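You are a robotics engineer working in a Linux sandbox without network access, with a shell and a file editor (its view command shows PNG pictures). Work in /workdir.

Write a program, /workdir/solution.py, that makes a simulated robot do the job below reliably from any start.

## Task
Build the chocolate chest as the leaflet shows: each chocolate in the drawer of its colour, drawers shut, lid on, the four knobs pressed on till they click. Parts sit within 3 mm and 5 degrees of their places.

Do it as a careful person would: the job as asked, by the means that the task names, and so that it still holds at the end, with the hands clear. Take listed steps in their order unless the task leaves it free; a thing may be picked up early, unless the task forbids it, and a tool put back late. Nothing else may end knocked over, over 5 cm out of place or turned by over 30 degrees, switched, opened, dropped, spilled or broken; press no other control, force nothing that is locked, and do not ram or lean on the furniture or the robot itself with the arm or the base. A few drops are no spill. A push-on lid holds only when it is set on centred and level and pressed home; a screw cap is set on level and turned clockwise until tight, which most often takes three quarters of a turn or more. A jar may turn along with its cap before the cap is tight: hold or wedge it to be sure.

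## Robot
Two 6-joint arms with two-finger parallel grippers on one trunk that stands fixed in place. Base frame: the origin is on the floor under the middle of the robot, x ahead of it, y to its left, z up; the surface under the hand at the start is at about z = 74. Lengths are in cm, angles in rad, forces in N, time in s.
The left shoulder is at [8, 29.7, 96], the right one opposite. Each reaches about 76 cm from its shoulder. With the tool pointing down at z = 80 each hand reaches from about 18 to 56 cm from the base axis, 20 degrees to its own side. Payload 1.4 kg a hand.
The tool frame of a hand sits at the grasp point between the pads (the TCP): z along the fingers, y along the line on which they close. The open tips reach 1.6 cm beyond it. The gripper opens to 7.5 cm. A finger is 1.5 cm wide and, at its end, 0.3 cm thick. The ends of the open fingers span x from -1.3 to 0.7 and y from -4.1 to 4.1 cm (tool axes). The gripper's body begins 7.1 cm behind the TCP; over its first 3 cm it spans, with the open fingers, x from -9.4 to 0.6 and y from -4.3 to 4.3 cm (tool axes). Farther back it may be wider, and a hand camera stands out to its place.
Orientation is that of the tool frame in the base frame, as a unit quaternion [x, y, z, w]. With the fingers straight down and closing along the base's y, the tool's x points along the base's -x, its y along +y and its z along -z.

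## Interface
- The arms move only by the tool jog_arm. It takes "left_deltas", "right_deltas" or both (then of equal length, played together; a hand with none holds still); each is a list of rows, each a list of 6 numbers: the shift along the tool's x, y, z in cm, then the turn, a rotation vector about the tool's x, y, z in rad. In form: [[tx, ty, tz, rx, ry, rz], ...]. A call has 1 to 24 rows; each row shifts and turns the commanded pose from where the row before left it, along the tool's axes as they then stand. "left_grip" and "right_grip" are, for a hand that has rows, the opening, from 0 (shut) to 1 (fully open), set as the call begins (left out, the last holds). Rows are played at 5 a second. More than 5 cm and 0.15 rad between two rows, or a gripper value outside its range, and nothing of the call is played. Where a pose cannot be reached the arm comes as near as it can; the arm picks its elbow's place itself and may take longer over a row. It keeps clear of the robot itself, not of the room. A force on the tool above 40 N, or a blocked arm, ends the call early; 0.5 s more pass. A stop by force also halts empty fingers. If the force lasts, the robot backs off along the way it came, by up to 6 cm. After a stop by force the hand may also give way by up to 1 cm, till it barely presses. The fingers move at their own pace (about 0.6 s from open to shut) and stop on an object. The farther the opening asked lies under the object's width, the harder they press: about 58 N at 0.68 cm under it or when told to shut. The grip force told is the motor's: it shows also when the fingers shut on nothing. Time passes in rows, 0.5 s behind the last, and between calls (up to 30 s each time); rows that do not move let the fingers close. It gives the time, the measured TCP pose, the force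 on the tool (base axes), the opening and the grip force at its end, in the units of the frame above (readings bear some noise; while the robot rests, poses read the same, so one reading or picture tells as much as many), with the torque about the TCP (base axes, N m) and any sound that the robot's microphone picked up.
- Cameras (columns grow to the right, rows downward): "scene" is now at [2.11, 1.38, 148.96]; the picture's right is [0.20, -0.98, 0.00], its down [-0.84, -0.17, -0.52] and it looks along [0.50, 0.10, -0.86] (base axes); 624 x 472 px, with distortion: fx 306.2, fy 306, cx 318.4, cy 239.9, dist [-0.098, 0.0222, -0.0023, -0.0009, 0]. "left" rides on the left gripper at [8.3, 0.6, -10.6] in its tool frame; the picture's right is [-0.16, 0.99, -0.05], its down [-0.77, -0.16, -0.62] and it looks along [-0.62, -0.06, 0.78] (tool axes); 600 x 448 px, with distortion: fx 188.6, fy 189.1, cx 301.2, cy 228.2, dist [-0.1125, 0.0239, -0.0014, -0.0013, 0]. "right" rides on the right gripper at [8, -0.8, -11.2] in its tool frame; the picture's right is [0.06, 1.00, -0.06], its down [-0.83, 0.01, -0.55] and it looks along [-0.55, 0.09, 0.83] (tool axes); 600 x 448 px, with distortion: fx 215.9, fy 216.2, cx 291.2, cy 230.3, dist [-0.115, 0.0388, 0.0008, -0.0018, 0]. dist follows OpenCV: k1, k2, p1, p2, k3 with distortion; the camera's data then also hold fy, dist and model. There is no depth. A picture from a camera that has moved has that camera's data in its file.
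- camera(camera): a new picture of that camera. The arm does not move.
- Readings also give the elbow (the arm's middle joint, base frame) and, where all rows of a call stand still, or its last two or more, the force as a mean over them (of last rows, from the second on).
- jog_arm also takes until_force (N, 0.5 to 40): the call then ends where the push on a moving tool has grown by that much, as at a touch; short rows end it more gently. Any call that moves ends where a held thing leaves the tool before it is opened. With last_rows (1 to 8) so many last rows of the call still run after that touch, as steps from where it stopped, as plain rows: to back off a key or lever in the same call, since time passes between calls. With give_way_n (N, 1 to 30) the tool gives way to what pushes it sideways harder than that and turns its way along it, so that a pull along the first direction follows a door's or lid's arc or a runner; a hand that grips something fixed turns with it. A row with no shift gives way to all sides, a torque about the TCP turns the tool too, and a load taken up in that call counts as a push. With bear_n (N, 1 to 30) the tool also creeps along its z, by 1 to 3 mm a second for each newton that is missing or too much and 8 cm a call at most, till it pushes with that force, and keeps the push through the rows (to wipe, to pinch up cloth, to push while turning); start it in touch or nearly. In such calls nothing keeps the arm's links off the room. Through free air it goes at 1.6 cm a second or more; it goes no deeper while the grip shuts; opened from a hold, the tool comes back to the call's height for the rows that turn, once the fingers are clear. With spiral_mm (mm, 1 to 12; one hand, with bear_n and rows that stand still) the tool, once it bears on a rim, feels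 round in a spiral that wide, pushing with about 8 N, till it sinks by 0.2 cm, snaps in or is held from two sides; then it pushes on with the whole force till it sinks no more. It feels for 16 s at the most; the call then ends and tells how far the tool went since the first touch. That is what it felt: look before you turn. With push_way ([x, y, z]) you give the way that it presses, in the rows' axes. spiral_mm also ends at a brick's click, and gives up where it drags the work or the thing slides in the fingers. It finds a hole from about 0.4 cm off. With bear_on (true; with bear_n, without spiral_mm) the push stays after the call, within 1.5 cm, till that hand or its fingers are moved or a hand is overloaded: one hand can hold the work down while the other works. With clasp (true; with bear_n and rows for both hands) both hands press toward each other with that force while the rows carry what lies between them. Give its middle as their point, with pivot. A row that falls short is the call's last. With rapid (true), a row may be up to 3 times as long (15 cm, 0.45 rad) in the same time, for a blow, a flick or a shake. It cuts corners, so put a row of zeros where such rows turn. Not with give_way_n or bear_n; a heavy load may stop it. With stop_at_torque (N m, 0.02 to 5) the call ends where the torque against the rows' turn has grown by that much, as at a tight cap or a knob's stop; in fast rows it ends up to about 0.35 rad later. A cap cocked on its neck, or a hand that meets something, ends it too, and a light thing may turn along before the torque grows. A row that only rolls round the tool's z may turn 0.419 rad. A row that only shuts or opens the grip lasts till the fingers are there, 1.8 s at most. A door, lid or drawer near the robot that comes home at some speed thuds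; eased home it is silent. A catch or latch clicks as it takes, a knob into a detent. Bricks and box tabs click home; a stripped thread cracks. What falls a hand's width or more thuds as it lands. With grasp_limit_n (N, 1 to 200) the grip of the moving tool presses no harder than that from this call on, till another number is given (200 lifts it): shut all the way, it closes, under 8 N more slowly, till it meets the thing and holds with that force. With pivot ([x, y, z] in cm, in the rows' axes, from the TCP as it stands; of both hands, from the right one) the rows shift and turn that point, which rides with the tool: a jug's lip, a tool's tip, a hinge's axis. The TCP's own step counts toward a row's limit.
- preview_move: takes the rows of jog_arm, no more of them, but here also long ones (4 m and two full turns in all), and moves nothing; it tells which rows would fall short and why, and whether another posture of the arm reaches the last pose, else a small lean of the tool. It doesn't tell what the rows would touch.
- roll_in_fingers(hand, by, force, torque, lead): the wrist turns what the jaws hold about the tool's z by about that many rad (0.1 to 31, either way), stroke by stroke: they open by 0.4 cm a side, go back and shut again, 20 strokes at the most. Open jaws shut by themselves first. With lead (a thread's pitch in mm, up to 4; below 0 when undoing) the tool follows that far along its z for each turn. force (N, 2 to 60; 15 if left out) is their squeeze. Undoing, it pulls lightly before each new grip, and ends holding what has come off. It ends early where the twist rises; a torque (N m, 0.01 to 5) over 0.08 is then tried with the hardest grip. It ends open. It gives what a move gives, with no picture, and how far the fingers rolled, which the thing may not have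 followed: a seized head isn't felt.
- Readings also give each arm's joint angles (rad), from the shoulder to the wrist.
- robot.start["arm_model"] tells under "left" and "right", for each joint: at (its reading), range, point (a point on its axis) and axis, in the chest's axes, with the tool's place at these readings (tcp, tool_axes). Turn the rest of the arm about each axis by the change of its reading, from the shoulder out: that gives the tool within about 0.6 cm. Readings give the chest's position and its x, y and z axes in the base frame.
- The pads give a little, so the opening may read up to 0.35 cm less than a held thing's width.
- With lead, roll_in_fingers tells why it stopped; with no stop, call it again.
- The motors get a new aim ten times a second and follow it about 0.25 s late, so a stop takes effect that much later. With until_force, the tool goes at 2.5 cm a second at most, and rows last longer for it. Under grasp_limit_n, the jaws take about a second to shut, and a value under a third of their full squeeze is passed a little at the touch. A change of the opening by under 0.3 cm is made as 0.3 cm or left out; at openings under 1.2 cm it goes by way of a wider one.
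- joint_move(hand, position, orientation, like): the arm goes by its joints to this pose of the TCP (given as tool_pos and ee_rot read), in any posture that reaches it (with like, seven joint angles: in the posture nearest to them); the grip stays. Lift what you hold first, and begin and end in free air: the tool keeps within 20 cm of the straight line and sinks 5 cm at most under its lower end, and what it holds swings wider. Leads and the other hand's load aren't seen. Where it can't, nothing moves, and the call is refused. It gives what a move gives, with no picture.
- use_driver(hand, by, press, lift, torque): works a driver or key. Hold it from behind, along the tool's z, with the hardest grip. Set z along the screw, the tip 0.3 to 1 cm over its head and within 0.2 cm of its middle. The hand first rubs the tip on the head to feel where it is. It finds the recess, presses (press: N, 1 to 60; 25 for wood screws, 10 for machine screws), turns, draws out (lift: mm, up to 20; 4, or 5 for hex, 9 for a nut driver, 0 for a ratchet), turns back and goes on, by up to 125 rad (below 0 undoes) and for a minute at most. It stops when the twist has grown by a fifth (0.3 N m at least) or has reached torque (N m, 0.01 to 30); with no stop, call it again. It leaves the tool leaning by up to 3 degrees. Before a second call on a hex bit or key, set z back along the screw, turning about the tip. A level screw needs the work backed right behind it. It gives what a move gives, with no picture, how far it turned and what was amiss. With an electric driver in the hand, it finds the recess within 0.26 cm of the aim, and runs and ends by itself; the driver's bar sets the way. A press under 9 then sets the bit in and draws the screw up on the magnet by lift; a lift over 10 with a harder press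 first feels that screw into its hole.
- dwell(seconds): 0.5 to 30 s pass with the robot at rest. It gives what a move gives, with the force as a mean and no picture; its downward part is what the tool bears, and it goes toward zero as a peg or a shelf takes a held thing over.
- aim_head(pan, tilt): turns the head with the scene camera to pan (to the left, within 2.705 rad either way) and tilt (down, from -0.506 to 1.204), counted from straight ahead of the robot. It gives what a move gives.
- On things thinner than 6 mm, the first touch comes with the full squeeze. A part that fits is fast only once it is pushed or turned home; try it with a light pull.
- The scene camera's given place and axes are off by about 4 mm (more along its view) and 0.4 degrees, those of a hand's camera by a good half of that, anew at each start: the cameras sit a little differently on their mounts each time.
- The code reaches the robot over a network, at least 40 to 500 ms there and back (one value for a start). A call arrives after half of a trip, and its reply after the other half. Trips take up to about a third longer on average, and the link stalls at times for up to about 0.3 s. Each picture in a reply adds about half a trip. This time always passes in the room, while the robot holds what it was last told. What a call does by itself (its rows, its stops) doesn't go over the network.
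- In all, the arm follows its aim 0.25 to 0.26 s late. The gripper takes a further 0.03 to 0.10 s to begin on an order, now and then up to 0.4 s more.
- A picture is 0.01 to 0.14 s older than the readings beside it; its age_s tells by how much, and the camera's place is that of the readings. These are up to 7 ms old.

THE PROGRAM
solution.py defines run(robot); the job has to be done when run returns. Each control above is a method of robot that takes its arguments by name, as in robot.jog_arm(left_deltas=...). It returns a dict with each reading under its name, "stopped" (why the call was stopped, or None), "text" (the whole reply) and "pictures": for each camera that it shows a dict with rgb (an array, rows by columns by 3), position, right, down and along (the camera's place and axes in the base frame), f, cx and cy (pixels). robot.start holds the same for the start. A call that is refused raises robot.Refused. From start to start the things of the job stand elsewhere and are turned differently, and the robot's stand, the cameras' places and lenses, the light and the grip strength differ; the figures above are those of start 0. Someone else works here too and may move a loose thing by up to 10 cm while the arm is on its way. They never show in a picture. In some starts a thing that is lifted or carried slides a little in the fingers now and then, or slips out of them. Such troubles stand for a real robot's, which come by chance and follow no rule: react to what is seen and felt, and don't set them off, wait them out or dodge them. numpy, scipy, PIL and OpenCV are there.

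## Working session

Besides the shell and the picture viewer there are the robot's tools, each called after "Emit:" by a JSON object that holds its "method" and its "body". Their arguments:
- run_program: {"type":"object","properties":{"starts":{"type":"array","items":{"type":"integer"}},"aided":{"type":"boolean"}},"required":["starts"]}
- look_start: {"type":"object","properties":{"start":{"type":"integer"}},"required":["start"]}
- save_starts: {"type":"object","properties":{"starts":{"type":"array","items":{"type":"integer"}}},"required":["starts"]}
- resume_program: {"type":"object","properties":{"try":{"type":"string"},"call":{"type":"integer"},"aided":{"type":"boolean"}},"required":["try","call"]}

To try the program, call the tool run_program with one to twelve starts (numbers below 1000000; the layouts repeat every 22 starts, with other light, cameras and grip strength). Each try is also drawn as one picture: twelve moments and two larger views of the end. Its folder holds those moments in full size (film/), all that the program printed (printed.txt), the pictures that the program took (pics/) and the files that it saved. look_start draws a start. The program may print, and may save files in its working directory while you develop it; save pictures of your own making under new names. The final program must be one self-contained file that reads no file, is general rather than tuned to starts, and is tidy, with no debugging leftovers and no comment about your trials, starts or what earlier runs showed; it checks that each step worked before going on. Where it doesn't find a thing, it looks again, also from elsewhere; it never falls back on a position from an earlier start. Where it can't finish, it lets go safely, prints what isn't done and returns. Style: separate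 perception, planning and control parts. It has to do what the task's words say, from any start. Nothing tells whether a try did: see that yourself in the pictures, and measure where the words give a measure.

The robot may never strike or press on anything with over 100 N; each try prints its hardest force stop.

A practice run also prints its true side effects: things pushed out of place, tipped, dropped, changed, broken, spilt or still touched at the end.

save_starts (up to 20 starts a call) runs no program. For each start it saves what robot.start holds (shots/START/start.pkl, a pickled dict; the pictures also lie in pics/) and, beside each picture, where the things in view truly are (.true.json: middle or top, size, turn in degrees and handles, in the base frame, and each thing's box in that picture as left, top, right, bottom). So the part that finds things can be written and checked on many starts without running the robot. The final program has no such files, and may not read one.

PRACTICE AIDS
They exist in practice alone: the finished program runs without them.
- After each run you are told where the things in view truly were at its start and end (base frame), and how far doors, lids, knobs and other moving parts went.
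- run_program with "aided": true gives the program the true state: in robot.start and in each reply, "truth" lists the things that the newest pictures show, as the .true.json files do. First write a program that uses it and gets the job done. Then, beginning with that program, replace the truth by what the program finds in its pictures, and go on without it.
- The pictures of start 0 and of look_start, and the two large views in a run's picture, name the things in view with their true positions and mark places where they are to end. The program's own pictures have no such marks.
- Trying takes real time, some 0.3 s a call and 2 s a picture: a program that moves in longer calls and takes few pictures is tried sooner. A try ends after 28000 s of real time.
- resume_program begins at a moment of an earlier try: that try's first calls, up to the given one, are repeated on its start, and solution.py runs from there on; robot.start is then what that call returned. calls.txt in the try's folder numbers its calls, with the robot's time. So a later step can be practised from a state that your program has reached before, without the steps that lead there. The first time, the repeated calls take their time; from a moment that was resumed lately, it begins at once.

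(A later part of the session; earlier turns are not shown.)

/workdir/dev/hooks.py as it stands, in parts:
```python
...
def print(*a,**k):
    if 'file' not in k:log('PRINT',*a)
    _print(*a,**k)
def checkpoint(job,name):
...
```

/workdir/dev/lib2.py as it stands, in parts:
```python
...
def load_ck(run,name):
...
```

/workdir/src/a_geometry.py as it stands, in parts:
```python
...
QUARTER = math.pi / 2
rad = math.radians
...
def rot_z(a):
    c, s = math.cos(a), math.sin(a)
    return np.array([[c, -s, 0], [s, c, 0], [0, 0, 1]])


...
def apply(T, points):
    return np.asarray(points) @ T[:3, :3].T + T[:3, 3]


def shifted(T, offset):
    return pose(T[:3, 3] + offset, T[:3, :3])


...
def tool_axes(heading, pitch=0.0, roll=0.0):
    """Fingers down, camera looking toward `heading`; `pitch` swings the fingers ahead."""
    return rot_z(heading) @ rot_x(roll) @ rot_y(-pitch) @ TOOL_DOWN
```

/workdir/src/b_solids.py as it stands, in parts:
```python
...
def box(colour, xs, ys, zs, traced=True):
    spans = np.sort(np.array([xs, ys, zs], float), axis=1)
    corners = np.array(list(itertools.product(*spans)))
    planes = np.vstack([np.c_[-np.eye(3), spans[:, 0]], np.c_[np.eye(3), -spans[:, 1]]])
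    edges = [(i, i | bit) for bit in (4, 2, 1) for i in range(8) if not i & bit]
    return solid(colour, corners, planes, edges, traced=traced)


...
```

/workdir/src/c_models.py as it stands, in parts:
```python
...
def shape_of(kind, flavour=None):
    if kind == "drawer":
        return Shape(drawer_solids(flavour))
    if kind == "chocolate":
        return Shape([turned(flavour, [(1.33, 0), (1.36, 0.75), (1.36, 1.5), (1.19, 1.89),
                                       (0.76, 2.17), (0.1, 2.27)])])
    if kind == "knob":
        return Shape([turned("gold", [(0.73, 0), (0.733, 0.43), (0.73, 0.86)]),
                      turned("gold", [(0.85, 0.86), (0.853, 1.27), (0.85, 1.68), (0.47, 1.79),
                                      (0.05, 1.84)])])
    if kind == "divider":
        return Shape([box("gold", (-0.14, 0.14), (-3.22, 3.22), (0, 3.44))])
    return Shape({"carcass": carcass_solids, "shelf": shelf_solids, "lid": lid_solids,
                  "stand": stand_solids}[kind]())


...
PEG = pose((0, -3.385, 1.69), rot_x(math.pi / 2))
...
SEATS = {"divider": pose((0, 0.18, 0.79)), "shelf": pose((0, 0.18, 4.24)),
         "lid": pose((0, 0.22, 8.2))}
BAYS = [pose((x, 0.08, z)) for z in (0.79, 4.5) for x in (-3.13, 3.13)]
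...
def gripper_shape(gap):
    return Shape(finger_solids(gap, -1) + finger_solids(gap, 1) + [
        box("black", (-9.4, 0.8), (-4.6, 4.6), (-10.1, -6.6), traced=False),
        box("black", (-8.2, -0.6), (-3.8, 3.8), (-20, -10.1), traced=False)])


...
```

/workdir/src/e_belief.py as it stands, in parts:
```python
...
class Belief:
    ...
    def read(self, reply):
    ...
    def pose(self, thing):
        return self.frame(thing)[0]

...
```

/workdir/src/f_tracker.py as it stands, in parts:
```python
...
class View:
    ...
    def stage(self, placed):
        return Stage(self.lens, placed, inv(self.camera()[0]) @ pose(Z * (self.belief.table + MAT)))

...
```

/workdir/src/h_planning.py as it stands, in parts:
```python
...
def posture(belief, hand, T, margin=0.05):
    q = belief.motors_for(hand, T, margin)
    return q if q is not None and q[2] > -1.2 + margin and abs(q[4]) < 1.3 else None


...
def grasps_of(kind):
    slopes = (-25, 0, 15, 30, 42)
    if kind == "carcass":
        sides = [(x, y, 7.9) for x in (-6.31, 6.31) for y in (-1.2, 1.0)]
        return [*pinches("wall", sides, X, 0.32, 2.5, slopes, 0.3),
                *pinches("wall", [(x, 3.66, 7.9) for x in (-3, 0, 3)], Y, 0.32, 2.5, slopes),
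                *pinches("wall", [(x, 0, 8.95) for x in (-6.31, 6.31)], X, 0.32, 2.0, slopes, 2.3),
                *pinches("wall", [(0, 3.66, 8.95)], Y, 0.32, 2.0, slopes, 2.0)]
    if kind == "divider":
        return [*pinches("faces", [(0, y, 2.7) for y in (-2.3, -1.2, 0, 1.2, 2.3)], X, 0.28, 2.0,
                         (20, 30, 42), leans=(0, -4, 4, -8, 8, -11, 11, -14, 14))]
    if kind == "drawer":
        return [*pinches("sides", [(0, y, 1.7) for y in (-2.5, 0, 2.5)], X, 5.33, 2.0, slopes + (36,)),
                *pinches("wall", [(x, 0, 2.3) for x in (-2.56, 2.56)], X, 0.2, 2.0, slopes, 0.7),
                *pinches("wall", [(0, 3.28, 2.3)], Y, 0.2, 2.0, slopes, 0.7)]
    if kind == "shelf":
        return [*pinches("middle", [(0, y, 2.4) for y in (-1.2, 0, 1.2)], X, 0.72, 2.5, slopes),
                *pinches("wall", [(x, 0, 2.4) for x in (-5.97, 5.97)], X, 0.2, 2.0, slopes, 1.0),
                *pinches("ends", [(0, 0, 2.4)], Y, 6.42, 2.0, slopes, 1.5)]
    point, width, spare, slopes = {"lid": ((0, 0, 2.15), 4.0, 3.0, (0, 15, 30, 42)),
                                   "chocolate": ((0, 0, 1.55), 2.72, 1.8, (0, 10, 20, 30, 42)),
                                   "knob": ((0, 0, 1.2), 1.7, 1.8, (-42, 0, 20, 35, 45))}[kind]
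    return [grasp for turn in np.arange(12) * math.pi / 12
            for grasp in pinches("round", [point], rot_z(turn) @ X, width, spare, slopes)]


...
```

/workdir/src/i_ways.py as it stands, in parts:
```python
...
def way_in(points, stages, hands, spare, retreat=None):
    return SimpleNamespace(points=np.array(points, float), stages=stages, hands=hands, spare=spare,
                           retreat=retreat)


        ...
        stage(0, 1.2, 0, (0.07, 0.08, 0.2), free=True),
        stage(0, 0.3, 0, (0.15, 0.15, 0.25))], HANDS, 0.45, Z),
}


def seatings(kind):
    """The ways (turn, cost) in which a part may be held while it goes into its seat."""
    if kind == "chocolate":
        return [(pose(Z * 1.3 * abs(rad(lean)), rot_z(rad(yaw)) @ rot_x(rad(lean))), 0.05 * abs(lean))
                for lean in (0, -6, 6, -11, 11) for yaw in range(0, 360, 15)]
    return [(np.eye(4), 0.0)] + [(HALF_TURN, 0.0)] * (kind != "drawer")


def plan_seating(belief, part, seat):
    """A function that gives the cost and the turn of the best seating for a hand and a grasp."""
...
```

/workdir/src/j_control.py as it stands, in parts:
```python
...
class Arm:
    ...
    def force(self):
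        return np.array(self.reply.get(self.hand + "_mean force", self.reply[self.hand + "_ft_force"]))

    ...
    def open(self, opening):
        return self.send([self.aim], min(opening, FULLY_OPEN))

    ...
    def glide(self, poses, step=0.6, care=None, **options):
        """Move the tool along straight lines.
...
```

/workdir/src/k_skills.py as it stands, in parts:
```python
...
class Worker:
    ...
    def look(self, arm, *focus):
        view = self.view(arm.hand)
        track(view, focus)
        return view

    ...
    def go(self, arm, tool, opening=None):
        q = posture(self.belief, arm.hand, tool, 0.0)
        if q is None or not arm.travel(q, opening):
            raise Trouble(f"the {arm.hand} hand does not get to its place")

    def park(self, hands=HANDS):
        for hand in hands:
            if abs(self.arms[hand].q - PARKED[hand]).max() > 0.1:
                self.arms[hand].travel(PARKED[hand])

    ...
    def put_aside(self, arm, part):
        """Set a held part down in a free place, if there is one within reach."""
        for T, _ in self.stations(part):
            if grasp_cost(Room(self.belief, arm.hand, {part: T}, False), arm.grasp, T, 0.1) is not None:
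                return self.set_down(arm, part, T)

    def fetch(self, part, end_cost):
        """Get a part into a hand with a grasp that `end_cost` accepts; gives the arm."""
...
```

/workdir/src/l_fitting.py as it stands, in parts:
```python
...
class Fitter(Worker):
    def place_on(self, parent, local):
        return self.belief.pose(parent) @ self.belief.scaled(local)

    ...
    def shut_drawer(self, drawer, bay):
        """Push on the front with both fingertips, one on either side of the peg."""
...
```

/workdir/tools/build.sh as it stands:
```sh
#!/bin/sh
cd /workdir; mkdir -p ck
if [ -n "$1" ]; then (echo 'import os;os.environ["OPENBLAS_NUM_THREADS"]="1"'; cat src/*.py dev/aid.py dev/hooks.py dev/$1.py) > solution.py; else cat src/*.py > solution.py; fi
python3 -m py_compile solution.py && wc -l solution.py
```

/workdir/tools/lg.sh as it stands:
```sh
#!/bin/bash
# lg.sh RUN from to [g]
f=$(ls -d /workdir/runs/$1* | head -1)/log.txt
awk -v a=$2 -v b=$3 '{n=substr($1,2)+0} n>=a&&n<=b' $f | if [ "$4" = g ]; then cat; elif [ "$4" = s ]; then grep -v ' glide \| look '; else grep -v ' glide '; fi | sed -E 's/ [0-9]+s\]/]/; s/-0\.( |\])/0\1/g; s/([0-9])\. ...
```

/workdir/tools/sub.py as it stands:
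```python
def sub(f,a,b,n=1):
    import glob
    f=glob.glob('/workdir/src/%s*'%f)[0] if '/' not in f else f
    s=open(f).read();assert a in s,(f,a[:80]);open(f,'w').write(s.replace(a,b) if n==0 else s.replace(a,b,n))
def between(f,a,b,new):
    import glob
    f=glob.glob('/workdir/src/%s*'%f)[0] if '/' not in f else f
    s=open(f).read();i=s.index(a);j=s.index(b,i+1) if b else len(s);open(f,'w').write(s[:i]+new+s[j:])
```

View /tmp/ov.png

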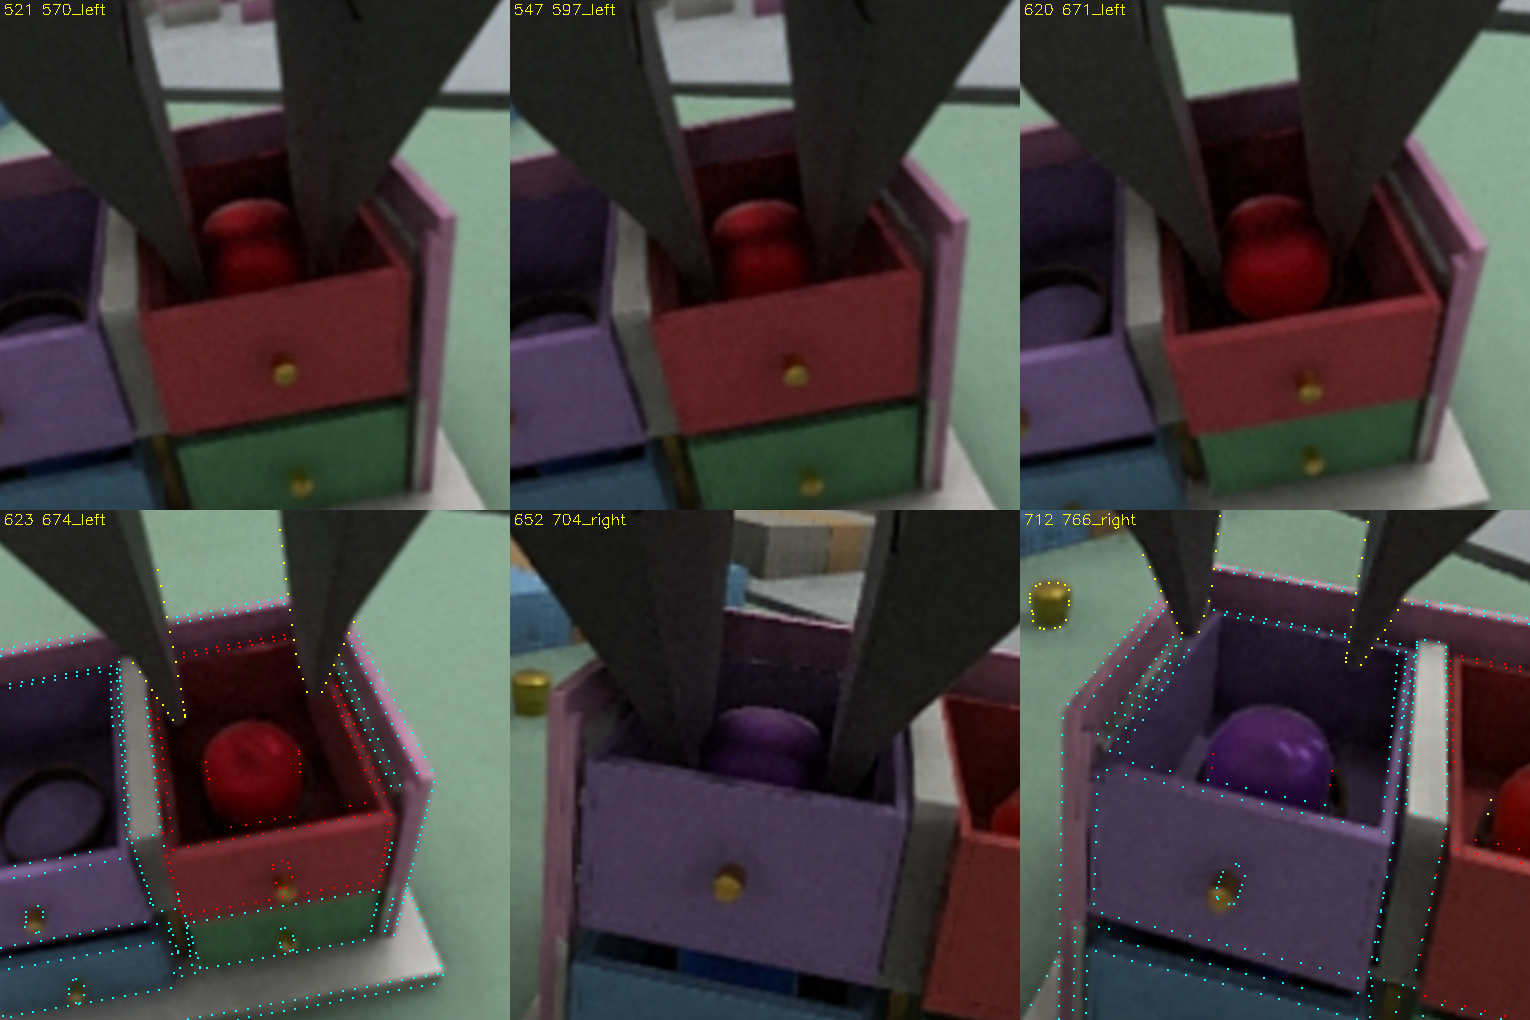

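```bash
cd /workdir && python3 - <<'E'
exec(open('tools/sub.py').read())
sub('i_','''HANDS, 0.45, Z),
''','''HANDS, 0.45, Z),
    "knob": way_in([(0, 0, 0), (0, 0, 1.8)], [
        stage(0.5, 2.2, 0, 1.0),
        stage(0, 0.85, 0, [(0.04, 0.15, 0.05), (0.08, 0.2, 0.09)], free=True)], ("left",), 1.5),
''')
sub('i_','''    return [(np.eye(4), 0.0)] + [(HALF''','''    if kind == "knob":
        return [(pose(R=rot_z(QUARTER)), 0.0)]
    return [(np.eye(4), 0.0)] + [(HALF''')
E
cat dev/aid.py | head -30
cat > dev/x8.py <<'E'
def experiment(job,name):
    B=job.belief;L,R=job.arms['left'],job.arms['right']
    seating=plan_seating(B,job.lid,job.place_on(job.carcass,SEATS['lid']))
    arm=job.fetch(job.lid,lambda h,g:seating(h,g)[0] if h=='left' else None)
    job.go(L,pose((42,0,B.table+30),tool_axes(rad(-40),rad(15))))
    job.go(R,pose((36,-14,B.table+25),tool_axes(rad(50),rad(60))))
    job.look(R,job.lid)
    job.go(L,pose((42,0,B.table+30),tool_axes(rad(-40),rad(45),rad(-30))))
    job.look(R,job.lid)
    job.go(L,pose((42,0,B.table+30),tool_axes(rad(-60),rad(60),rad(-45))))
    job.look(R,job.lid)
    job.park(['right'])
    job.put_aside(L,job.lid)
    k=job.knobs[0];d=job.drawers[job.order[3]]
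    seating=plan_seating(B,k,job.place_on(d,PEG))
    arm=job.fetch(k,lambda h,g:seating(h,g)[0])
    job.go(L,pose((40,-3,B.table+22),tool_axes(rad(-75),rad(48))))
    job.go(R,pose((41,-12,B.table+23),tool_axes(rad(80),rad(45))))
    job.look(R,k)
    job.go(L,pose((40,-5,B.table+22),tool_axes(rad(-30),rad(48))))
    job.look(R,k);job.look(L,k)
E
tools/build.sh x8
```

```text
np.set_printoptions(precision=2,suppress=True,linewidth=200)
def parse_truth(tr):
    out=[]
    for t in tr:
        n=t['name'];w=n.split()
        k={'chest carcass':'carcass','gold divider':'divider','white shelf insert':'shelf','gold bow lid':'lid','gold drawer knob':'knob'}.get(n)
        if 'paper drawer' in n:k=w[0]+' drawer'
        if 'foil chocolate' in n:k=w[0]+' chocolate'
        if not k:continue
        T=pose([*t['centre'][:2],t['foot_top_z'][0]],rot_z(rad(t['yaw'])))
        if 'drawer' in k:T=T@pose([0,0.25,0])
        out.append((k,T,t))
    return out
def truth_scale(tr):
    ref={'carcass':[15,9.25,9.06],'shelf':[12.15,6.43,3.8],'lid':[13.75,8.0,3.18]}
    a=b=0
    for k,T,t in parse_truth(tr):
        if k in ref:a+=np.dot(ref[k],t['size']);b+=np.dot(ref[k],ref[k])
    return a/b
def overlay(view,zoom=2,focus=None,size=None):
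    v=cv2.resize(np.clip(view.image[...,::-1],0,255).astype('u1'),None,fx=zoom,fy=zoom,interpolation=cv2.INTER_CUBIC)
    placed=view.bodies();st=view.stage(list(placed.values()));c=view.lens.centre
    for i,k in enumerate(placed):
        if isinstance(k,tuple):continue
        o=st.outline(i,5/zoom+1)
        if k is focus and len(o.pixels):c=o.pixels.mean(0)
        col=(255,255,0) if view.confirms(k) else (0,0,255) if k in view.fits else (0,255,255)
        for u in o.pixels:
            u=np.round((u+.5)*zoom-.5).astype(int);v[u[1]:u[1]+1+(zoom>2),u[0]:u[0]+1+(zoom>2)]=col
    if size:
2454 solution.py
```

Emit:
{"method": "resume_program", "body": {"try": "029_start2", "call": 713, "aided": true}}

```text
start 2: the program ran to its end; ended at 910 s after 14 calls; force stops 0; side effects: chest lid is still touched; picture: runs/030_start2/film.png
truly, at the start (base frame, cm): chest carcass middle [49.2, 29.1, 77.5], turned -82.0 degrees; gold divider middle [45.5, 61.9, 75.5], turned 13.0 degrees; white shelf insert middle [20.1, 56.0, 75.1], turned 124.0 degrees; gold bow lid middle [40.7, 4.4, 74.8], turned -176.0 degrees; blue paper drawer middle [60.0, 43.4, 74.8], turned -105.0 degrees; blue foil chocolate middle [61.0, 27.8, 74.3], turned -60.0 degrees; green paper drawer middle [40.9, 38.6, 74.8], turned 116.0 degrees; green foil chocolate middle [53.7, -16.6, 74.3], turned 156.0 degrees; purple paper drawer middle [54.7, 51.8, 74.8], turned -101.0 degrees; purple foil chocolate middle [55.0, -1.6, 74.3], turned 27.0 degrees; red paper drawer middle [34.5, 46.2, 74.8], turned 58.0 degrees; red foil chocolate middle [57.3, 13.8, 74.3], turned 149.0 degrees; gold drawer knob middle [40.1, 31.7, 74.1], turned -40.0 degrees; gold drawer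 knob middle [62.0, -0.7, 74.1], turned 135.0 degrees; gold drawer knob middle [58.3, 33.5, 74.1], turned 172.0 degrees; gold drawer knob middle [54.3, -11.4, 74.1], turned 109.0 degrees
truly, at the end (base frame, cm): chest carcass middle [41.6, -1.7, 77.5], turned -135.0 degrees; gold divider middle [41.7, -1.8, 75.7], turned -136.0 degrees; white shelf insert middle [41.7, -1.9, 79.1], turned 44.0 degrees; gold bow lid middle [32.1, 22.3, 77.2], turned 180.0 degrees; blue paper drawer middle [43.3, 0.7, 75.6], turned -135.0 degrees; green paper drawer middle [39.4, -3.6, 75.6], turned -135.0 degrees; purple paper drawer middle [43.4, 0.6, 79.2], turned -138.0 degrees; purple foil chocolate middle [43.7, 0.4, 79.0], turned -54.0 degrees; red paper drawer middle [39.2, -3.5, 79.2], turned -137.0 degrees; red foil chocolate middle [39.5, -3.8, 79.0], turned 122.0 degrees; gold drawer knob middle [40.1, 31.7, 74.1], turned -40.0 degrees; gold drawer knob middle [62.0, -0.7, 74.1], turned 135.0 degrees; gold drawer knob middle [54.3, -11.4, 74.1], turned 109.0 degrees
Traceback (most recent call last):
  File "solution.py", line 2430, in run
    try:experiment(job,name)
        ~~~~~~~~~~^^^^^^^^^^
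  File "solution.py", line 2438, in experiment
    job.go(L,pose((42,0,B.table+30),tool_axes(rad(-40),rad(15))))
    ~~~~~~^^^^^^^^^^^^^^^^^^^^^^^^^^^^^^^^^^^^^^^^^^^^^^^^^^^^^^^
  File "solution.py", line 1981, in go
    raise Trouble(f"the {arm.hand} hand does not get to its place")
<run_path>.Trouble: the left hand does not get to its place

cpu 1 calls 727
```

```bash
cd /workdir && cat dev/lib2.py | head -30; python3 - <<'E'
exec(open('dev/lib2.py').read())
job=load_ck('029_start2','9');B=job.belief
for h,p,a in [('left',(36,5,26),(-40,25,0)),('left',(38,2,26),(-40,50,-30)),('left',(38,2,26),(-60,60,-45)),('right',(38,-14,18),(50,65,0)),('left',(38,-1,20),(-75,48,0)),('right',(40,-12,21),(80,45,0)),('left',(40,-5,20),(-30,48,0))]:
    print(h,posture(B,h,pose(np.add(p,Z*B.table),tool_axes(*np.radians(a))),0))
E
```

```text
import os
os.environ['OPENBLAS_NUM_THREADS']='1'
import pickle,glob,json,time,sys
for f in sorted(glob.glob('/workdir/src/*.py')): exec(compile(open(f).read(),f,'exec'))
exec(compile(open('/workdir/dev/aid.py').read(),'/workdir/dev/aid.py','exec'))
def from_truth(s):
    st=pickle.load(open('/workdir/shots/%d/start.pkl'%s,'rb'));B=Belief(st);seen=[];P={}
    tr=[]
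    for f in sorted(glob.glob('/workdir/shots/%d/pics/*.true.json'%s)):
        t=json.load(open(f));tr+=t.get('things',t) if isinstance(t,dict) else t
    B['scale'][0]=truth_scale(tr);L=parse_truth(tr);B['table'][0]=np.median([T[2,3] for k,T,t in L])
    for k,T,t in L:
        if (k,t['centre']) in seen:continue
        seen.append((k,t['centre']));p=B.add_part(*k.split()[::-1]);P[k if k!='knob' else 'knob%d'%sum(a=='knob' for a,_ in seen)]=p
        T=T.copy();T[2,3]=STAND_FLOOR*(k=='divider');B.put(p,None,T,np.zeros(6))
        if k=='divider':P['stand']=B.add_part('stand');B.put(P['stand'],None,shifted(T,-Z*STAND_FLOOR),np.zeros(6))
    for h in HANDS:B.arms[h].q=PARKED[h]
    return B,P
TABLE=np.array([[16,-42],[95,-42],[95,75],[16,75]],'f4')
def load_ck(run,name):
    run=sorted(glob.glob('/workdir/runs/%s*'%run))[0]
    t=[l for l in open(run+'/log.txt') if l.strip().endswith('CHECKPOINT '+name)][-1];t=float(t.split()[1][:-2])
    class U(pickle.Unpickler):
        def persistent_load(s,n):return globals()[n]
    for f in sorted(glob.glob('/workdir/ck/*.pkl'),key=lambda f:(round(abs(float(os.path.basename(f).split('_')[0])-t)-.01),abs(os.path.getmtime(f)-os.path.getmtime(run+'/log.txt')))):
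        job,n,_=U(open(f,'rb')).load()
        if n==name:
            for p in job.belief.parts:p.shape=shape_of(p.kind,p.flavour)
            return job
left [-0.69  0.22 -0.03 -0.62 -0.03 -0.1 ]
left [-0.51  0.04  0.45 -1.38 -0.5   0.2 ]
left [-0.37  0.18  0.45 -1.54 -0.97  0.2 ]
right [ 0.27 -0.12  1.07 -1.99  0.54  0.4 ]
left [-0.63  0.24  0.34 -1.29 -0.5  -0.58]
right [ 0.3   0.18  0.31 -0.91  0.68  1.06]
left [-0.86  0.33  0.23 -1.37  0.23  0.15]
```

```bash
cd /workdir && cat > dev/x8.py <<'E'
def experiment(job,name):
    B=job.belief;L,R=job.arms['left'],job.arms['right']
    def go(a,p,ax):
        try:job.go(a,pose(np.add(p,Z*B.table),tool_axes(*np.radians(ax))))
        except Trouble as t:print(t)
    seating=plan_seating(B,job.lid,job.place_on(job.carcass,SEATS['lid']))
    arm=job.fetch(job.lid,lambda h,g:seating(h,g)[0] if h=='left' else None)
    go(L,(36,5,26),(-40,25,0));go(R,(38,-14,18),(50,65,0))
    job.look(R,job.lid)
    go(L,(38,2,26),(-40,50,-30));job.look(R,job.lid)
    go(L,(38,2,26),(-60,60,-45));job.look(R,job.lid)
    go(L,(36,-7,24),(-60,60,-45));job.look(R,job.lid)
    job.park(['right'])
    job.put_aside(L,job.lid)
    k=job.knobs[0];d=job.drawers[job.order[3]]
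    seating=plan_seating(B,k,job.place_on(d,PEG))
    arm=job.fetch(k,lambda h,g:seating(h,g)[0])
    go(L,(38,-1,20),(-75,48,0));go(R,(40,-12,21),(80,45,0))
    job.look(R,k)
    go(L,(37,-9,18),(-85,48,0));job.look(R,k)
    go(L,(38,-10,17),(-30,48,0))
    job.look(R,k);job.look(L,k)
E
tools/build.sh x8
```

```text
2455 solution.py
```

Emit:
{"method": "resume_program", "body": {"try": "029_start2", "call": 713, "aided": true}}

```text
start 2: the program ran to its end; ended at 970 s after 56 calls; force stops 0; side effects: none; picture: runs/031_start2/film.png
truly, at the start (base frame, cm): chest carcass middle [49.2, 29.1, 77.5], turned -82.0 degrees; gold divider middle [45.5, 61.9, 75.5], turned 13.0 degrees; white shelf insert middle [20.1, 56.0, 75.1], turned 124.0 degrees; gold bow lid middle [40.7, 4.4, 74.8], turned -176.0 degrees; blue paper drawer middle [60.0, 43.4, 74.8], turned -105.0 degrees; blue foil chocolate middle [61.0, 27.8, 74.3], turned -60.0 degrees; green paper drawer middle [40.9, 38.6, 74.8], turned 116.0 degrees; green foil chocolate middle [53.7, -16.6, 74.3], turned 156.0 degrees; purple paper drawer middle [54.7, 51.8, 74.8], turned -101.0 degrees; purple foil chocolate middle [55.0, -1.6, 74.3], turned 27.0 degrees; red paper drawer middle [34.5, 46.2, 74.8], turned 58.0 degrees; red foil chocolate middle [57.3, 13.8, 74.3], turned 149.0 degrees; gold drawer knob middle [40.1, 31.7, 74.1], turned -40.0 degrees; gold drawer knob middle [62.0, -0.7, 74.1], turned 135.0 degrees; gold drawer knob middle [58.3, 33.5, 74.1], turned 172.0 degrees; gold drawer knob middle [54.3, -11.4, 74.1], turned 109.0 degrees
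truly, at the end (base frame, cm): chest carcass middle [41.6, -1.7, 77.5], turned -135.0 degrees; white shelf insert middle [41.7, -1.9, 79.1], turned 44.0 degrees; gold bow lid middle [49.5, 20.0, 74.8], turned 180.0 degrees; blue paper drawer middle [43.3, 0.7, 75.6], turned -135.0 degrees; green paper drawer middle [39.4, -3.6, 75.6], turned -135.0 degrees; purple paper drawer middle [43.4, 0.6, 79.2], turned -138.0 degrees; purple foil chocolate middle [43.7, 0.4, 79.0], turned -54.0 degrees; red paper drawer middle [39.2, -3.5, 79.2], turned -137.0 degrees; red foil chocolate middle [39.5, -3.8, 79.0], turned 122.0 degrees; gold drawer knob middle [40.1, 31.7, 74.1], turned -40.0 degrees; gold drawer knob middle [62.0, -0.7, 74.1], turned 135.0 degrees; gold drawer knob middle [58.3, 33.5, 74.1], turned 172.0 degrees; gold drawer knob middle [54.3, -11.4, 74.1], turned 109.0 degrees; leaflet middle [77.6, 34.9, 86.8], turned -81.0 degrees
Traceback (most recent call last):
  File "solution.py", line 2430, in run
    try:experiment(job,name)
        ~~~~~~~~~~^^^^^^^^^^
  File "solution.py", line 2450, in experiment
    arm=job.fetch(k,lambda h,g:seating(h,g)[0])
  File "solution.py", line 2133, in fetch
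    self.pick(part, hand, grasp)
    ~~~~~~~~~^^^^^^^^^^^^^^^^^^^
  File "solution.py", line 2381, in g
    r=f(s,*a,**k)
  File "solution.py", line 2042, in pick
    raise Trouble(f"the hand does not get to the {part.name}")
<run_path>.Trouble: the hand does not get to the knob

cpu 4 calls 769
```

```bash
cd /workdir && tools/lg.sh 031_start2 725 745 | cut -c1-120;  tools/lg.sh 031_start2 752 770 g | cut -c1-150; python3 tools/ov.py 031_start2 2 330 2 $(grep 'look r' runs/031_start2/log.txt | sed 's/^\[//' | cut -d' ' -f1 | head -4)
```

```text
[726] look l [0.3 0.2 0.1 -0.1 0.1 0] 4 | lid 1 0.96 0.93 0.97 [-0.2 0.3 0.1 -0.3 0.6 -0.1]
[731] look r [0.2 0.2 0.2 0 0 0.1] 4 | lid 0 0.81 0.43 0.94 [0 0 0 0 0 0]
[734] look r [0 0 0 0 0 0] 4 | lid 0 0.78 0.21 0.46 [0 0 0 0 0 0]
[737] look r [0 0 0 0 0 0] 4 | lid 0 0.91 0.18 0.41 [0 0 0 0 0 0]
[739] look r [0 0 0 0 0 0] 4 | lid 0 0.89 0.23 0.38 [0 0 0 0 0 0]
[741] SETDOWN lid [50 20] 0
[753] glide l True left [0.4 -0.8 -0.1 -0.3 -0.1 0] aim-q [4 -17 1 2 0 -5] way [1 -1 0 1 0 -1] dq [-2 9 -16 13 -2 -1] q2 -0.09
[754] look l [0.3 -0.6 -0.1 0.1 0 0] 1 | lid 1 0.96 0.95 0.98 [-5.3 -2.4 0 0 0 0.2]
[754] PICK knob left round [0 0 1.2] -42 0 at [40 31] 1
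[759] look l [-0.2 0.1 0.4 -0.2 -0.1 0] 3 | knob 1 0.90 1.00 1.00 [0 0 0 0 0 0]
[761] look l [-0.1 0.1 0.1 -0.1 0 0] 3 | knob 1 1.00 1.00 1.00 [0 0 0 0 0 0]
[762] glide l True left [1.5 0.5 -5.1 0.2 -0.1 -0.4] aim-q [-9 29 5 -15 -9 4] way [-1 1 1 -1 -1 1] dq [-4 13 -3 -9 -1 -3] q2 -0.14
[763] glide l nudge left [1.4 -0.2 -4.4 0.3 -0.4 -0.3] aim-q [-10 36 -5 1 -3 -4] way [-1 1 0 1 0 0] dq [-1 16 -8 0 -3 -7] q2 -0.14
[764] glide l nudge left [1.3 -1 -4.1 0 -0.6 -0.5] aim-q [-10 36 5 -9 -5 -5] way [-1 1 0 1 0 0] dq [2 13 -2 -4 -7 -12] q2 -0.14
[765] glide l nudge left [1.5 -1.5 -4.6 0.1 -0.2 -0.3] aim-q [-5 40 9 -18 3 2] way [0 1 0 1 1 1] dq [1 7 8 -13 -3 -5] q2 -0.15
[766] glide l nudge left [2 -1.4 -4.8 -0.2 0.1 -0.3] aim-q [-11 44 9 -27 -2 1] way [-1 1 0 1 0 1] dq [2 2 17 -25 -3 -1] q2 -0.16
[767] glide l nudge left [1.7 -1.6 -4.5 0.2 -0.3 0.1] aim-q [-11 24 -1 -23 -2 -3] way [-1 0 -1 1 0 0] dq [2 11 3 -7 -3 -1] q2 -0.15
[768] glide l nudge left [1.5 -1.8 -4.3 0 -0.1 -0.2] aim-q [-12 46 10 -24 -2 -4] way [-1 1 0 1 0 0] dq [2 5 11 -15 -2 -3] q2 -0.16
[769] glide l nudge left [2.1 -1.8 -4.8 -0.3 0.2 -0.2] aim-q [-12 45 14 -31 -2 1] way [-1 1 0 1 0 1] dq [3 -1 23 -30 -2 1] q2 -0.17
[769] Traceback (most recent call last):
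```

View /tmp/ov.png

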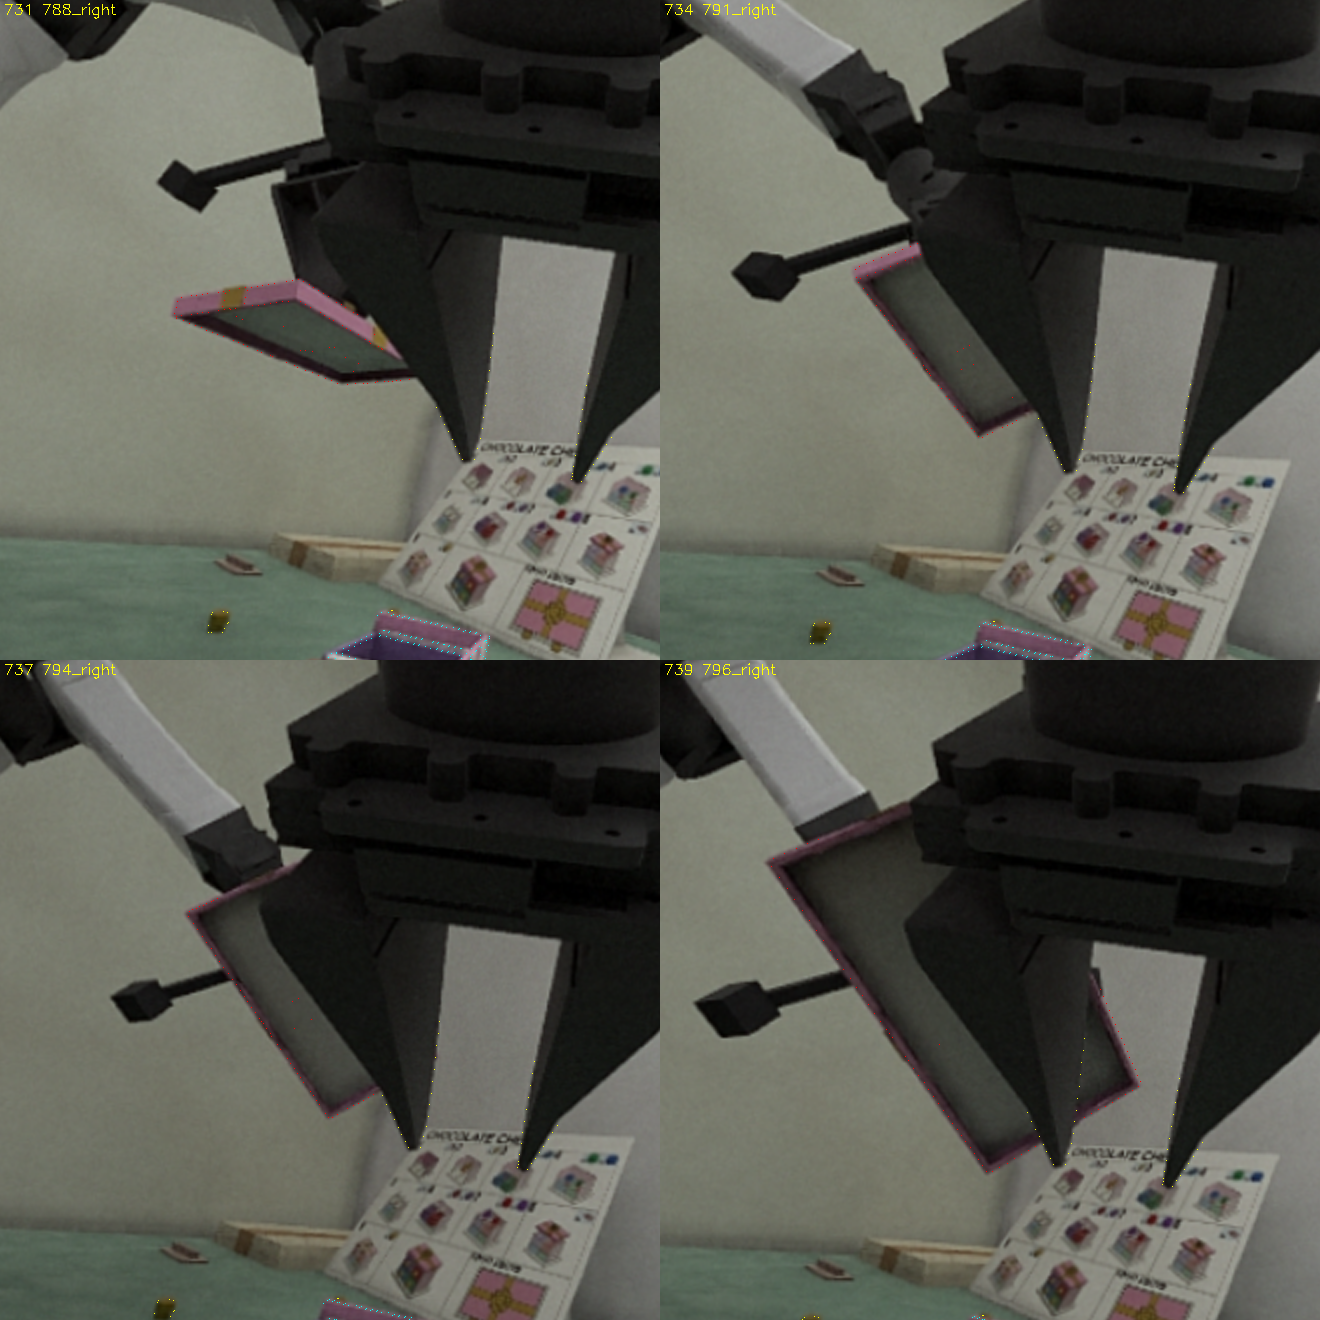

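```bash
cd /workdir && cat > dev/x8.py <<'E'
def experiment(job,name):
    B=job.belief;L,R=job.arms['left'],job.arms['right']
    for gap,pitches in ((3.4,(45,30,15,0,-15,-25,-32,-38,-42,-46)),(7.0,(-42,-32))):
      for p in pitches:
        Rm=tool_axes(rad(-45),rad(p));T=pose((27 if p<0 else 33,12,B.table+4),Rm)
        try:job.go(L,T,gap)
        except Trouble as t:print(t);continue
        L.open(gap);job.look(L,job.carcass)
        low=apply(T,gripper_shape(gap).skin)[:,2].min()-B.table
        out=[]
        for d in (-0.9,0.3,0.7):
            L.glide([shifted(T,-Z*(low+d))],step=0.3);job.look(L,job.carcass)
            U=L.tool;out.append((round(apply(U,gripper_shape(gap).skin)[:,2].min()-B.table,2),round(U[2,3]-B.table,2),round(L.force[2])))
        print(gap,p,round(math.degrees(math.asin(-U[2,0])),1),round(math.degrees(math.asin(U[2,1])),1),np.array(out).tolist())
        L.glide([T],step=1.5)
E
tools/build.sh x8
```

```text
2448 solution.py
```

Emit:
{"method": "resume_program", "body": {"try": "029_start2", "call": 791, "aided": true}}

```text
start 2: the program ran to its end; ended at 1083 s after 97 calls; force stops 0; side effects: chest lid is still touched; picture: runs/032_start2/film.png
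truly, at the start (base frame, cm): chest carcass middle [49.2, 29.1, 77.5], turned -82.0 degrees; gold divider middle [45.5, 61.9, 75.5], turned 13.0 degrees; white shelf insert middle [20.1, 56.0, 75.1], turned 124.0 degrees; gold bow lid middle [40.7, 4.4, 74.8], turned -176.0 degrees; blue paper drawer middle [60.0, 43.4, 74.8], turned -105.0 degrees; blue foil chocolate middle [61.0, 27.8, 74.3], turned -60.0 degrees; green paper drawer middle [40.9, 38.6, 74.8], turned 116.0 degrees; green foil chocolate middle [53.7, -16.6, 74.3], turned 156.0 degrees; purple paper drawer middle [54.7, 51.8, 74.8], turned -101.0 degrees; purple foil chocolate middle [55.0, -1.6, 74.3], turned 27.0 degrees; red paper drawer middle [34.5, 46.2, 74.8], turned 58.0 degrees; red foil chocolate middle [57.3, 13.8, 74.3], turned 149.0 degrees; gold drawer knob middle [40.1, 31.7, 74.1], turned -40.0 degrees; gold drawer knob middle [62.0, -0.7, 74.1], turned 135.0 degrees; gold drawer knob middle [58.3, 33.5, 74.1], turned 172.0 degrees; gold drawer knob middle [54.3, -11.4, 74.1], turned 109.0 degrees
truly, at the end (base frame, cm): chest carcass middle [42.0, -2.1, 77.5], turned -135.0 degrees; gold bow lid middle [42.0, -2.2, 82.4], turned -135.0 degrees; green paper drawer middle [39.8, -4.0, 75.6], turned -135.0 degrees; purple paper drawer middle [43.9, 0.1, 79.1], turned -137.0 degrees; red paper drawer middle [39.7, -3.9, 79.2], turned -136.0 degrees; gold drawer knob middle [40.1, 31.7, 74.1], turned -40.0 degrees; gold drawer knob middle [62.0, -0.7, 74.1], turned 135.0 degrees; gold drawer knob middle [54.3, -11.4, 74.1], turned 109.0 degrees
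3.4 45 45.9 0.1 [[1.02, 2.52, 2.0], [0.13, 1.62, 8.0], [0.13, 1.61, 17.0]]
3.4 30 30.0 -0.2 [[1.05, 2.69, 0.0], [0.11, 1.76, 5.0], [0.1, 1.74, 12.0]]
3.4 15 14.9 -0.4 [[1.04, 2.73, 0.0], [0.07, 1.76, 5.0], [0.07, 1.76, 5.0]]
3.4 0 0.5 -0.4 [[1.05, 2.66, 1.0], [0.01, 1.62, 5.0], [-0.02, 1.6, 5.0]]
3.4 -15 -14.3 -0.2 [[0.77, 2.48, 1.0], [0.06, 1.77, 3.0], [0.05, 1.76, 4.0]]
3.4 -25 -24.6 -0.3 [[0.95, 2.67, 0.0], [0.09, 1.81, 2.0], [0.11, 1.84, 1.0]]
3.4 -32 -29.5 -0.4 [[3.08, 4.79, 2.0], [3.25, 4.96, 1.0], [2.87, 4.59, 2.0]]
the left hand does not get to its place
the left hand does not get to its place
the left hand does not get to its place
the left hand does not get to its place
7.0 -32 -26.0 0.2 [[2.41, 4.14, 3.0], [2.61, 4.32, 3.0], [2.09, 3.81, 3.0]]
cpu 6 calls 888
```

```bash
cd /workdir && sed -i 's/for gap,pitches in .*/for gap,pitches in ((3.4,(-25,-30,-34,-38,-42,-46,-50)),(7.0,(-42,)),(1.0,(-42,))):/; s/Rm=tool_axes(rad(-45),rad(p));T=pose((27 if p<0 else 33,12,/Rm=tool_axes(rad(35),rad(p));T=pose((25,43,/' dev/x8.py && tools/build.sh x8
```

```text
2448 solution.py
```

Emit:
{"method": "resume_program", "body": {"try": "029_start2", "call": 791, "aided": true}}

```text
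start 2: the program ran to its end; ended at 1067 s after 93 calls; force stops 0; side effects: none; picture: runs/033_start2/film.png
truly, at the start (base frame, cm): chest carcass middle [49.2, 29.1, 77.5], turned -82.0 degrees; gold divider middle [45.5, 61.9, 75.5], turned 13.0 degrees; white shelf insert middle [20.1, 56.0, 75.1], turned 124.0 degrees; gold bow lid middle [40.7, 4.4, 74.8], turned -176.0 degrees; blue paper drawer middle [60.0, 43.4, 74.8], turned -105.0 degrees; blue foil chocolate middle [61.0, 27.8, 74.3], turned -60.0 degrees; green paper drawer middle [40.9, 38.6, 74.8], turned 116.0 degrees; green foil chocolate middle [53.7, -16.6, 74.3], turned 156.0 degrees; purple paper drawer middle [54.7, 51.8, 74.8], turned -101.0 degrees; purple foil chocolate middle [55.0, -1.6, 74.3], turned 27.0 degrees; red paper drawer middle [34.5, 46.2, 74.8], turned 58.0 degrees; red foil chocolate middle [57.3, 13.8, 74.3], turned 149.0 degrees; gold drawer knob middle [40.1, 31.7, 74.1], turned -40.0 degrees; gold drawer knob middle [62.0, -0.7, 74.1], turned 135.0 degrees; gold drawer knob middle [58.3, 33.5, 74.1], turned 172.0 degrees; gold drawer knob middle [54.3, -11.4, 74.1], turned 109.0 degrees
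truly, at the end (base frame, cm): chest carcass middle [41.6, -1.7, 77.5], turned -135.0 degrees; gold bow lid middle [41.8, -2.0, 82.5], turned -135.0 degrees; blue paper drawer middle [43.3, 0.7, 75.6], turned -135.0 degrees; green paper drawer middle [39.5, -3.7, 75.6], turned -135.0 degrees; purple paper drawer middle [43.5, 0.6, 79.2], turned -137.0 degrees; red paper drawer middle [39.2, -3.5, 79.2], turned -137.0 degrees; gold drawer knob middle [40.1, 31.7, 74.1], turned -40.0 degrees; gold drawer knob middle [62.0, -0.7, 74.1], turned 135.0 degrees; gold drawer knob middle [58.3, 33.5, 74.1], turned 172.0 degrees; gold drawer knob middle [54.3, -11.4, 74.1], turned 109.0 degrees
3.4 -25 -25.0 0.8 [[0.88, 2.62, 1.0], [0.05, 1.79, 3.0], [0.04, 1.78, 5.0]]
3.4 -30 -29.0 0.4 [[0.89, 2.6, 0.0], [0.05, 1.77, 5.0], [0.03, 1.74, 4.0]]
3.4 -34 -33.5 0.2 [[0.92, 2.62, 1.0], [0.07, 1.78, 4.0], [0.06, 1.74, 2.0]]
3.4 -38 -38.5 0.4 [[0.9, 2.57, -1.0], [0.12, 1.77, 2.0], [0.09, 1.74, 2.0]]
3.4 -42 -43.7 -0.1 [[0.97, 2.59, 0.0], [0.94, 2.62, 5.0], [0.89, 2.63, 9.0]]
3.4 -46 -47.1 -0.1 [[0.96, 3.0, 1.0], [0.84, 3.23, 4.0], [0.82, 3.21, 8.0]]
3.4 -50 -50.6 -0.2 [[1.01, 3.81, 1.0], [0.79, 3.88, 5.0], [0.74, 3.84, 8.0]]
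7.0 -42 -42.2 -0.1 [[0.98, 2.62, 0.0], [0.74, 2.35, 4.0], [0.75, 2.36, 9.0]]
1.0 -42 -42.2 -0.1 [[1.01, 2.62, 1.0], [0.75, 2.36, 7.0], [0.74, 2.35, 6.0]]
cpu 2 calls 884
```

```bash
cd /workdir && python3 - <<'E'
exec(open('tools/sub.py').read())
sub('c_','''        box("black", (-8.2''','''        box("black", (-9.3, -6.5), (-4.6, 4.6), (-6.6, -5.3), traced=False),
        box("black", (-8.2''')
sub('h_','''"knob": ((0, 0, 1.2), 1.7, 1.8, (-42, 0, 20, 35, 45))}''','''"knob": ((0, 0, 1.65), 1.7, 1.8, (-40, 0, 20, 35, 45))}''')
sub('h_','"lid": ((0, 0, 2.15), 4.0, 3.0,','"lid": ((0, 0, 2.15), 3.6, 3.4,')
E
cat > dev/x8.py <<'E'
def experiment(job,name):
    B=job.belief;L,R=job.arms['left'],job.arms['right']
    def go(a,p,ax):
        try:job.go(a,pose(np.add(p,Z*B.table),tool_axes(*np.radians(ax))))
        except Trouble as t:print(t)
    k=job.knobs[0];d=job.drawers[job.order[3]]
    job.shut_drawer(d,BAYS[3])
    seating=plan_seating(B,k,job.place_on(d,PEG))
    arm=job.fetch(k,lambda h,g:seating(h,g)[0])
    go(L,(38,-1,20),(-75,48,0));go(R,(40,-12,21),(80,45,0));R.open(7.5)
    job.look(R,k)
    go(L,(37,-7,18),(-85,48,0));job.look(R,k)
    go(L,(38,-7,17),(-30,48,0))
    job.look(R,k);job.look(L,k)
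    job.park(['right'])
    checkpoint(job,'held')
E
tools/build.sh x8
```

```text
2450 solution.py
```

Emit:
{"method": "resume_program", "body": {"try": "029_start2", "call": 791, "aided": true}}

```text
start 2: the program ran to its end; ended at 1031 s after 34 calls; force stops 0; side effects: chest knob is still touched; picture: runs/034_start2/film.png
truly, at the start (base frame, cm): chest carcass middle [49.2, 29.1, 77.5], turned -82.0 degrees; gold divider middle [45.5, 61.9, 75.5], turned 13.0 degrees; white shelf insert middle [20.1, 56.0, 75.1], turned 124.0 degrees; gold bow lid middle [40.7, 4.4, 74.8], turned -176.0 degrees; blue paper drawer middle [60.0, 43.4, 74.8], turned -105.0 degrees; blue foil chocolate middle [61.0, 27.8, 74.3], turned -60.0 degrees; green paper drawer middle [40.9, 38.6, 74.8], turned 116.0 degrees; green foil chocolate middle [53.7, -16.6, 74.3], turned 156.0 degrees; purple paper drawer middle [54.7, 51.8, 74.8], turned -101.0 degrees; purple foil chocolate middle [55.0, -1.6, 74.3], turned 27.0 degrees; red paper drawer middle [34.5, 46.2, 74.8], turned 58.0 degrees; red foil chocolate middle [57.3, 13.8, 74.3], turned 149.0 degrees; gold drawer knob middle [40.1, 31.7, 74.1], turned -40.0 degrees; gold drawer knob middle [62.0, -0.7, 74.1], turned 135.0 degrees; gold drawer knob middle [58.3, 33.5, 74.1], turned 172.0 degrees; gold drawer knob middle [54.3, -11.4, 74.1], turned 109.0 degrees
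truly, at the end (base frame, cm): chest carcass middle [41.6, -1.8, 77.5], turned -135.0 degrees; gold divider middle [41.8, -1.9, 75.7], turned -135.0 degrees; white shelf insert middle [41.8, -1.9, 79.1], turned 45.0 degrees; gold bow lid middle [41.8, -2.0, 82.5], turned -135.0 degrees; blue paper drawer middle [43.4, 0.6, 75.6], turned -135.0 degrees; blue foil chocolate middle [43.7, 0.4, 75.4], turned -32.0 degrees; green paper drawer middle [39.5, -3.7, 75.6], turned -135.0 degrees; purple paper drawer middle [43.5, 0.5, 79.2], turned -137.0 degrees; red paper drawer middle [39.4, -3.7, 79.2], turned -136.0 degrees; gold drawer knob middle [38.8, -7.1, 89.1], turned -123.0 degrees; gold drawer knob middle [62.0, -0.7, 74.1], turned 135.0 degrees; gold drawer knob middle [58.3, 33.5, 74.1], turned 172.0 degrees
ckheld:825 cpu 2 calls 825
```

```bash
cd /workdir && tools/lg.sh 034_start2 791 830 | cut -c1-150; python3 tools/ov.py 034_start2 5 100 2 $(grep 'look r' runs/034_start2/log.txt | sed 's/^\[//' | cut -d' ' -f1 | head -3 | sed 's/$/r/') 822
```

```text
[791] RESTORED /workdir/ck/981.4_41.45.pkl 10 0.15
[799] look l [0.4 -0.1 -0.1 0 0 0.1] 7 | red drawer 1 0.71 0.93 0.32 [-0.1 -0.2 0 0 0 -0.1] | carcass 1 0.69 0.76 0.17 [0 0 0 0 0 0]
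[799] SHUT red drawer [-0.1 -0.2 0 0 0 -0.1]
[799] PICK knob left round [0 0 1.65] -40 0 at [40 31] 1
[802] look l [-0.1 0.1 0.2 -0.2 -0.1 0.1] 2 | knob 1 1.00 1.00 1.00 [0 0 0 0 0 0.1]
[804] look l [-0.1 0.2 0.1 0 0 0] 2 | knob 1 1.00 1.00 1.00 [0 0 0 0 0 0]
[806] gap 1.49 of 1.59 60.1 force [-0.22 0.03 0.19]
[808] look l [0 0.1 0 0 0 0] 2 | knob 1 1.00 1.00 0.95 [0 -0.4 0 0 -0.2 0]
[814] look r [0.3 0.3 0.1 0 -0.1 0] 3 | knob 1 1.00 1.00 0.89 [0 -0.1 0 -0.4 0 0]
[816] look r [0 -0.1 0 0 0 0] 3 | knob 1 1.00 1.00 0.94 [0.2 0.1 0.2 0.3 -0.5 0]
[817] REFUSED joint_move it found no way there; nothing moved
[821] look r [-0.4 -0.1 -1.3 0.2 -0.2 -0.1] 3 | knob 1 0.83 1.00 0.54 [-0.1 0 0.6 -0.1 0.1 0]
[822] look l [1 -0.5 -0.3 0.1 0 0.2] 7 | knob 1 0.86 1.00 0.95 [-0.1 0 0.1 -0.1 0 0]
[823] REFUSED joint_move it found no way there; nothing moved
[825] CHECKPOINT held
```

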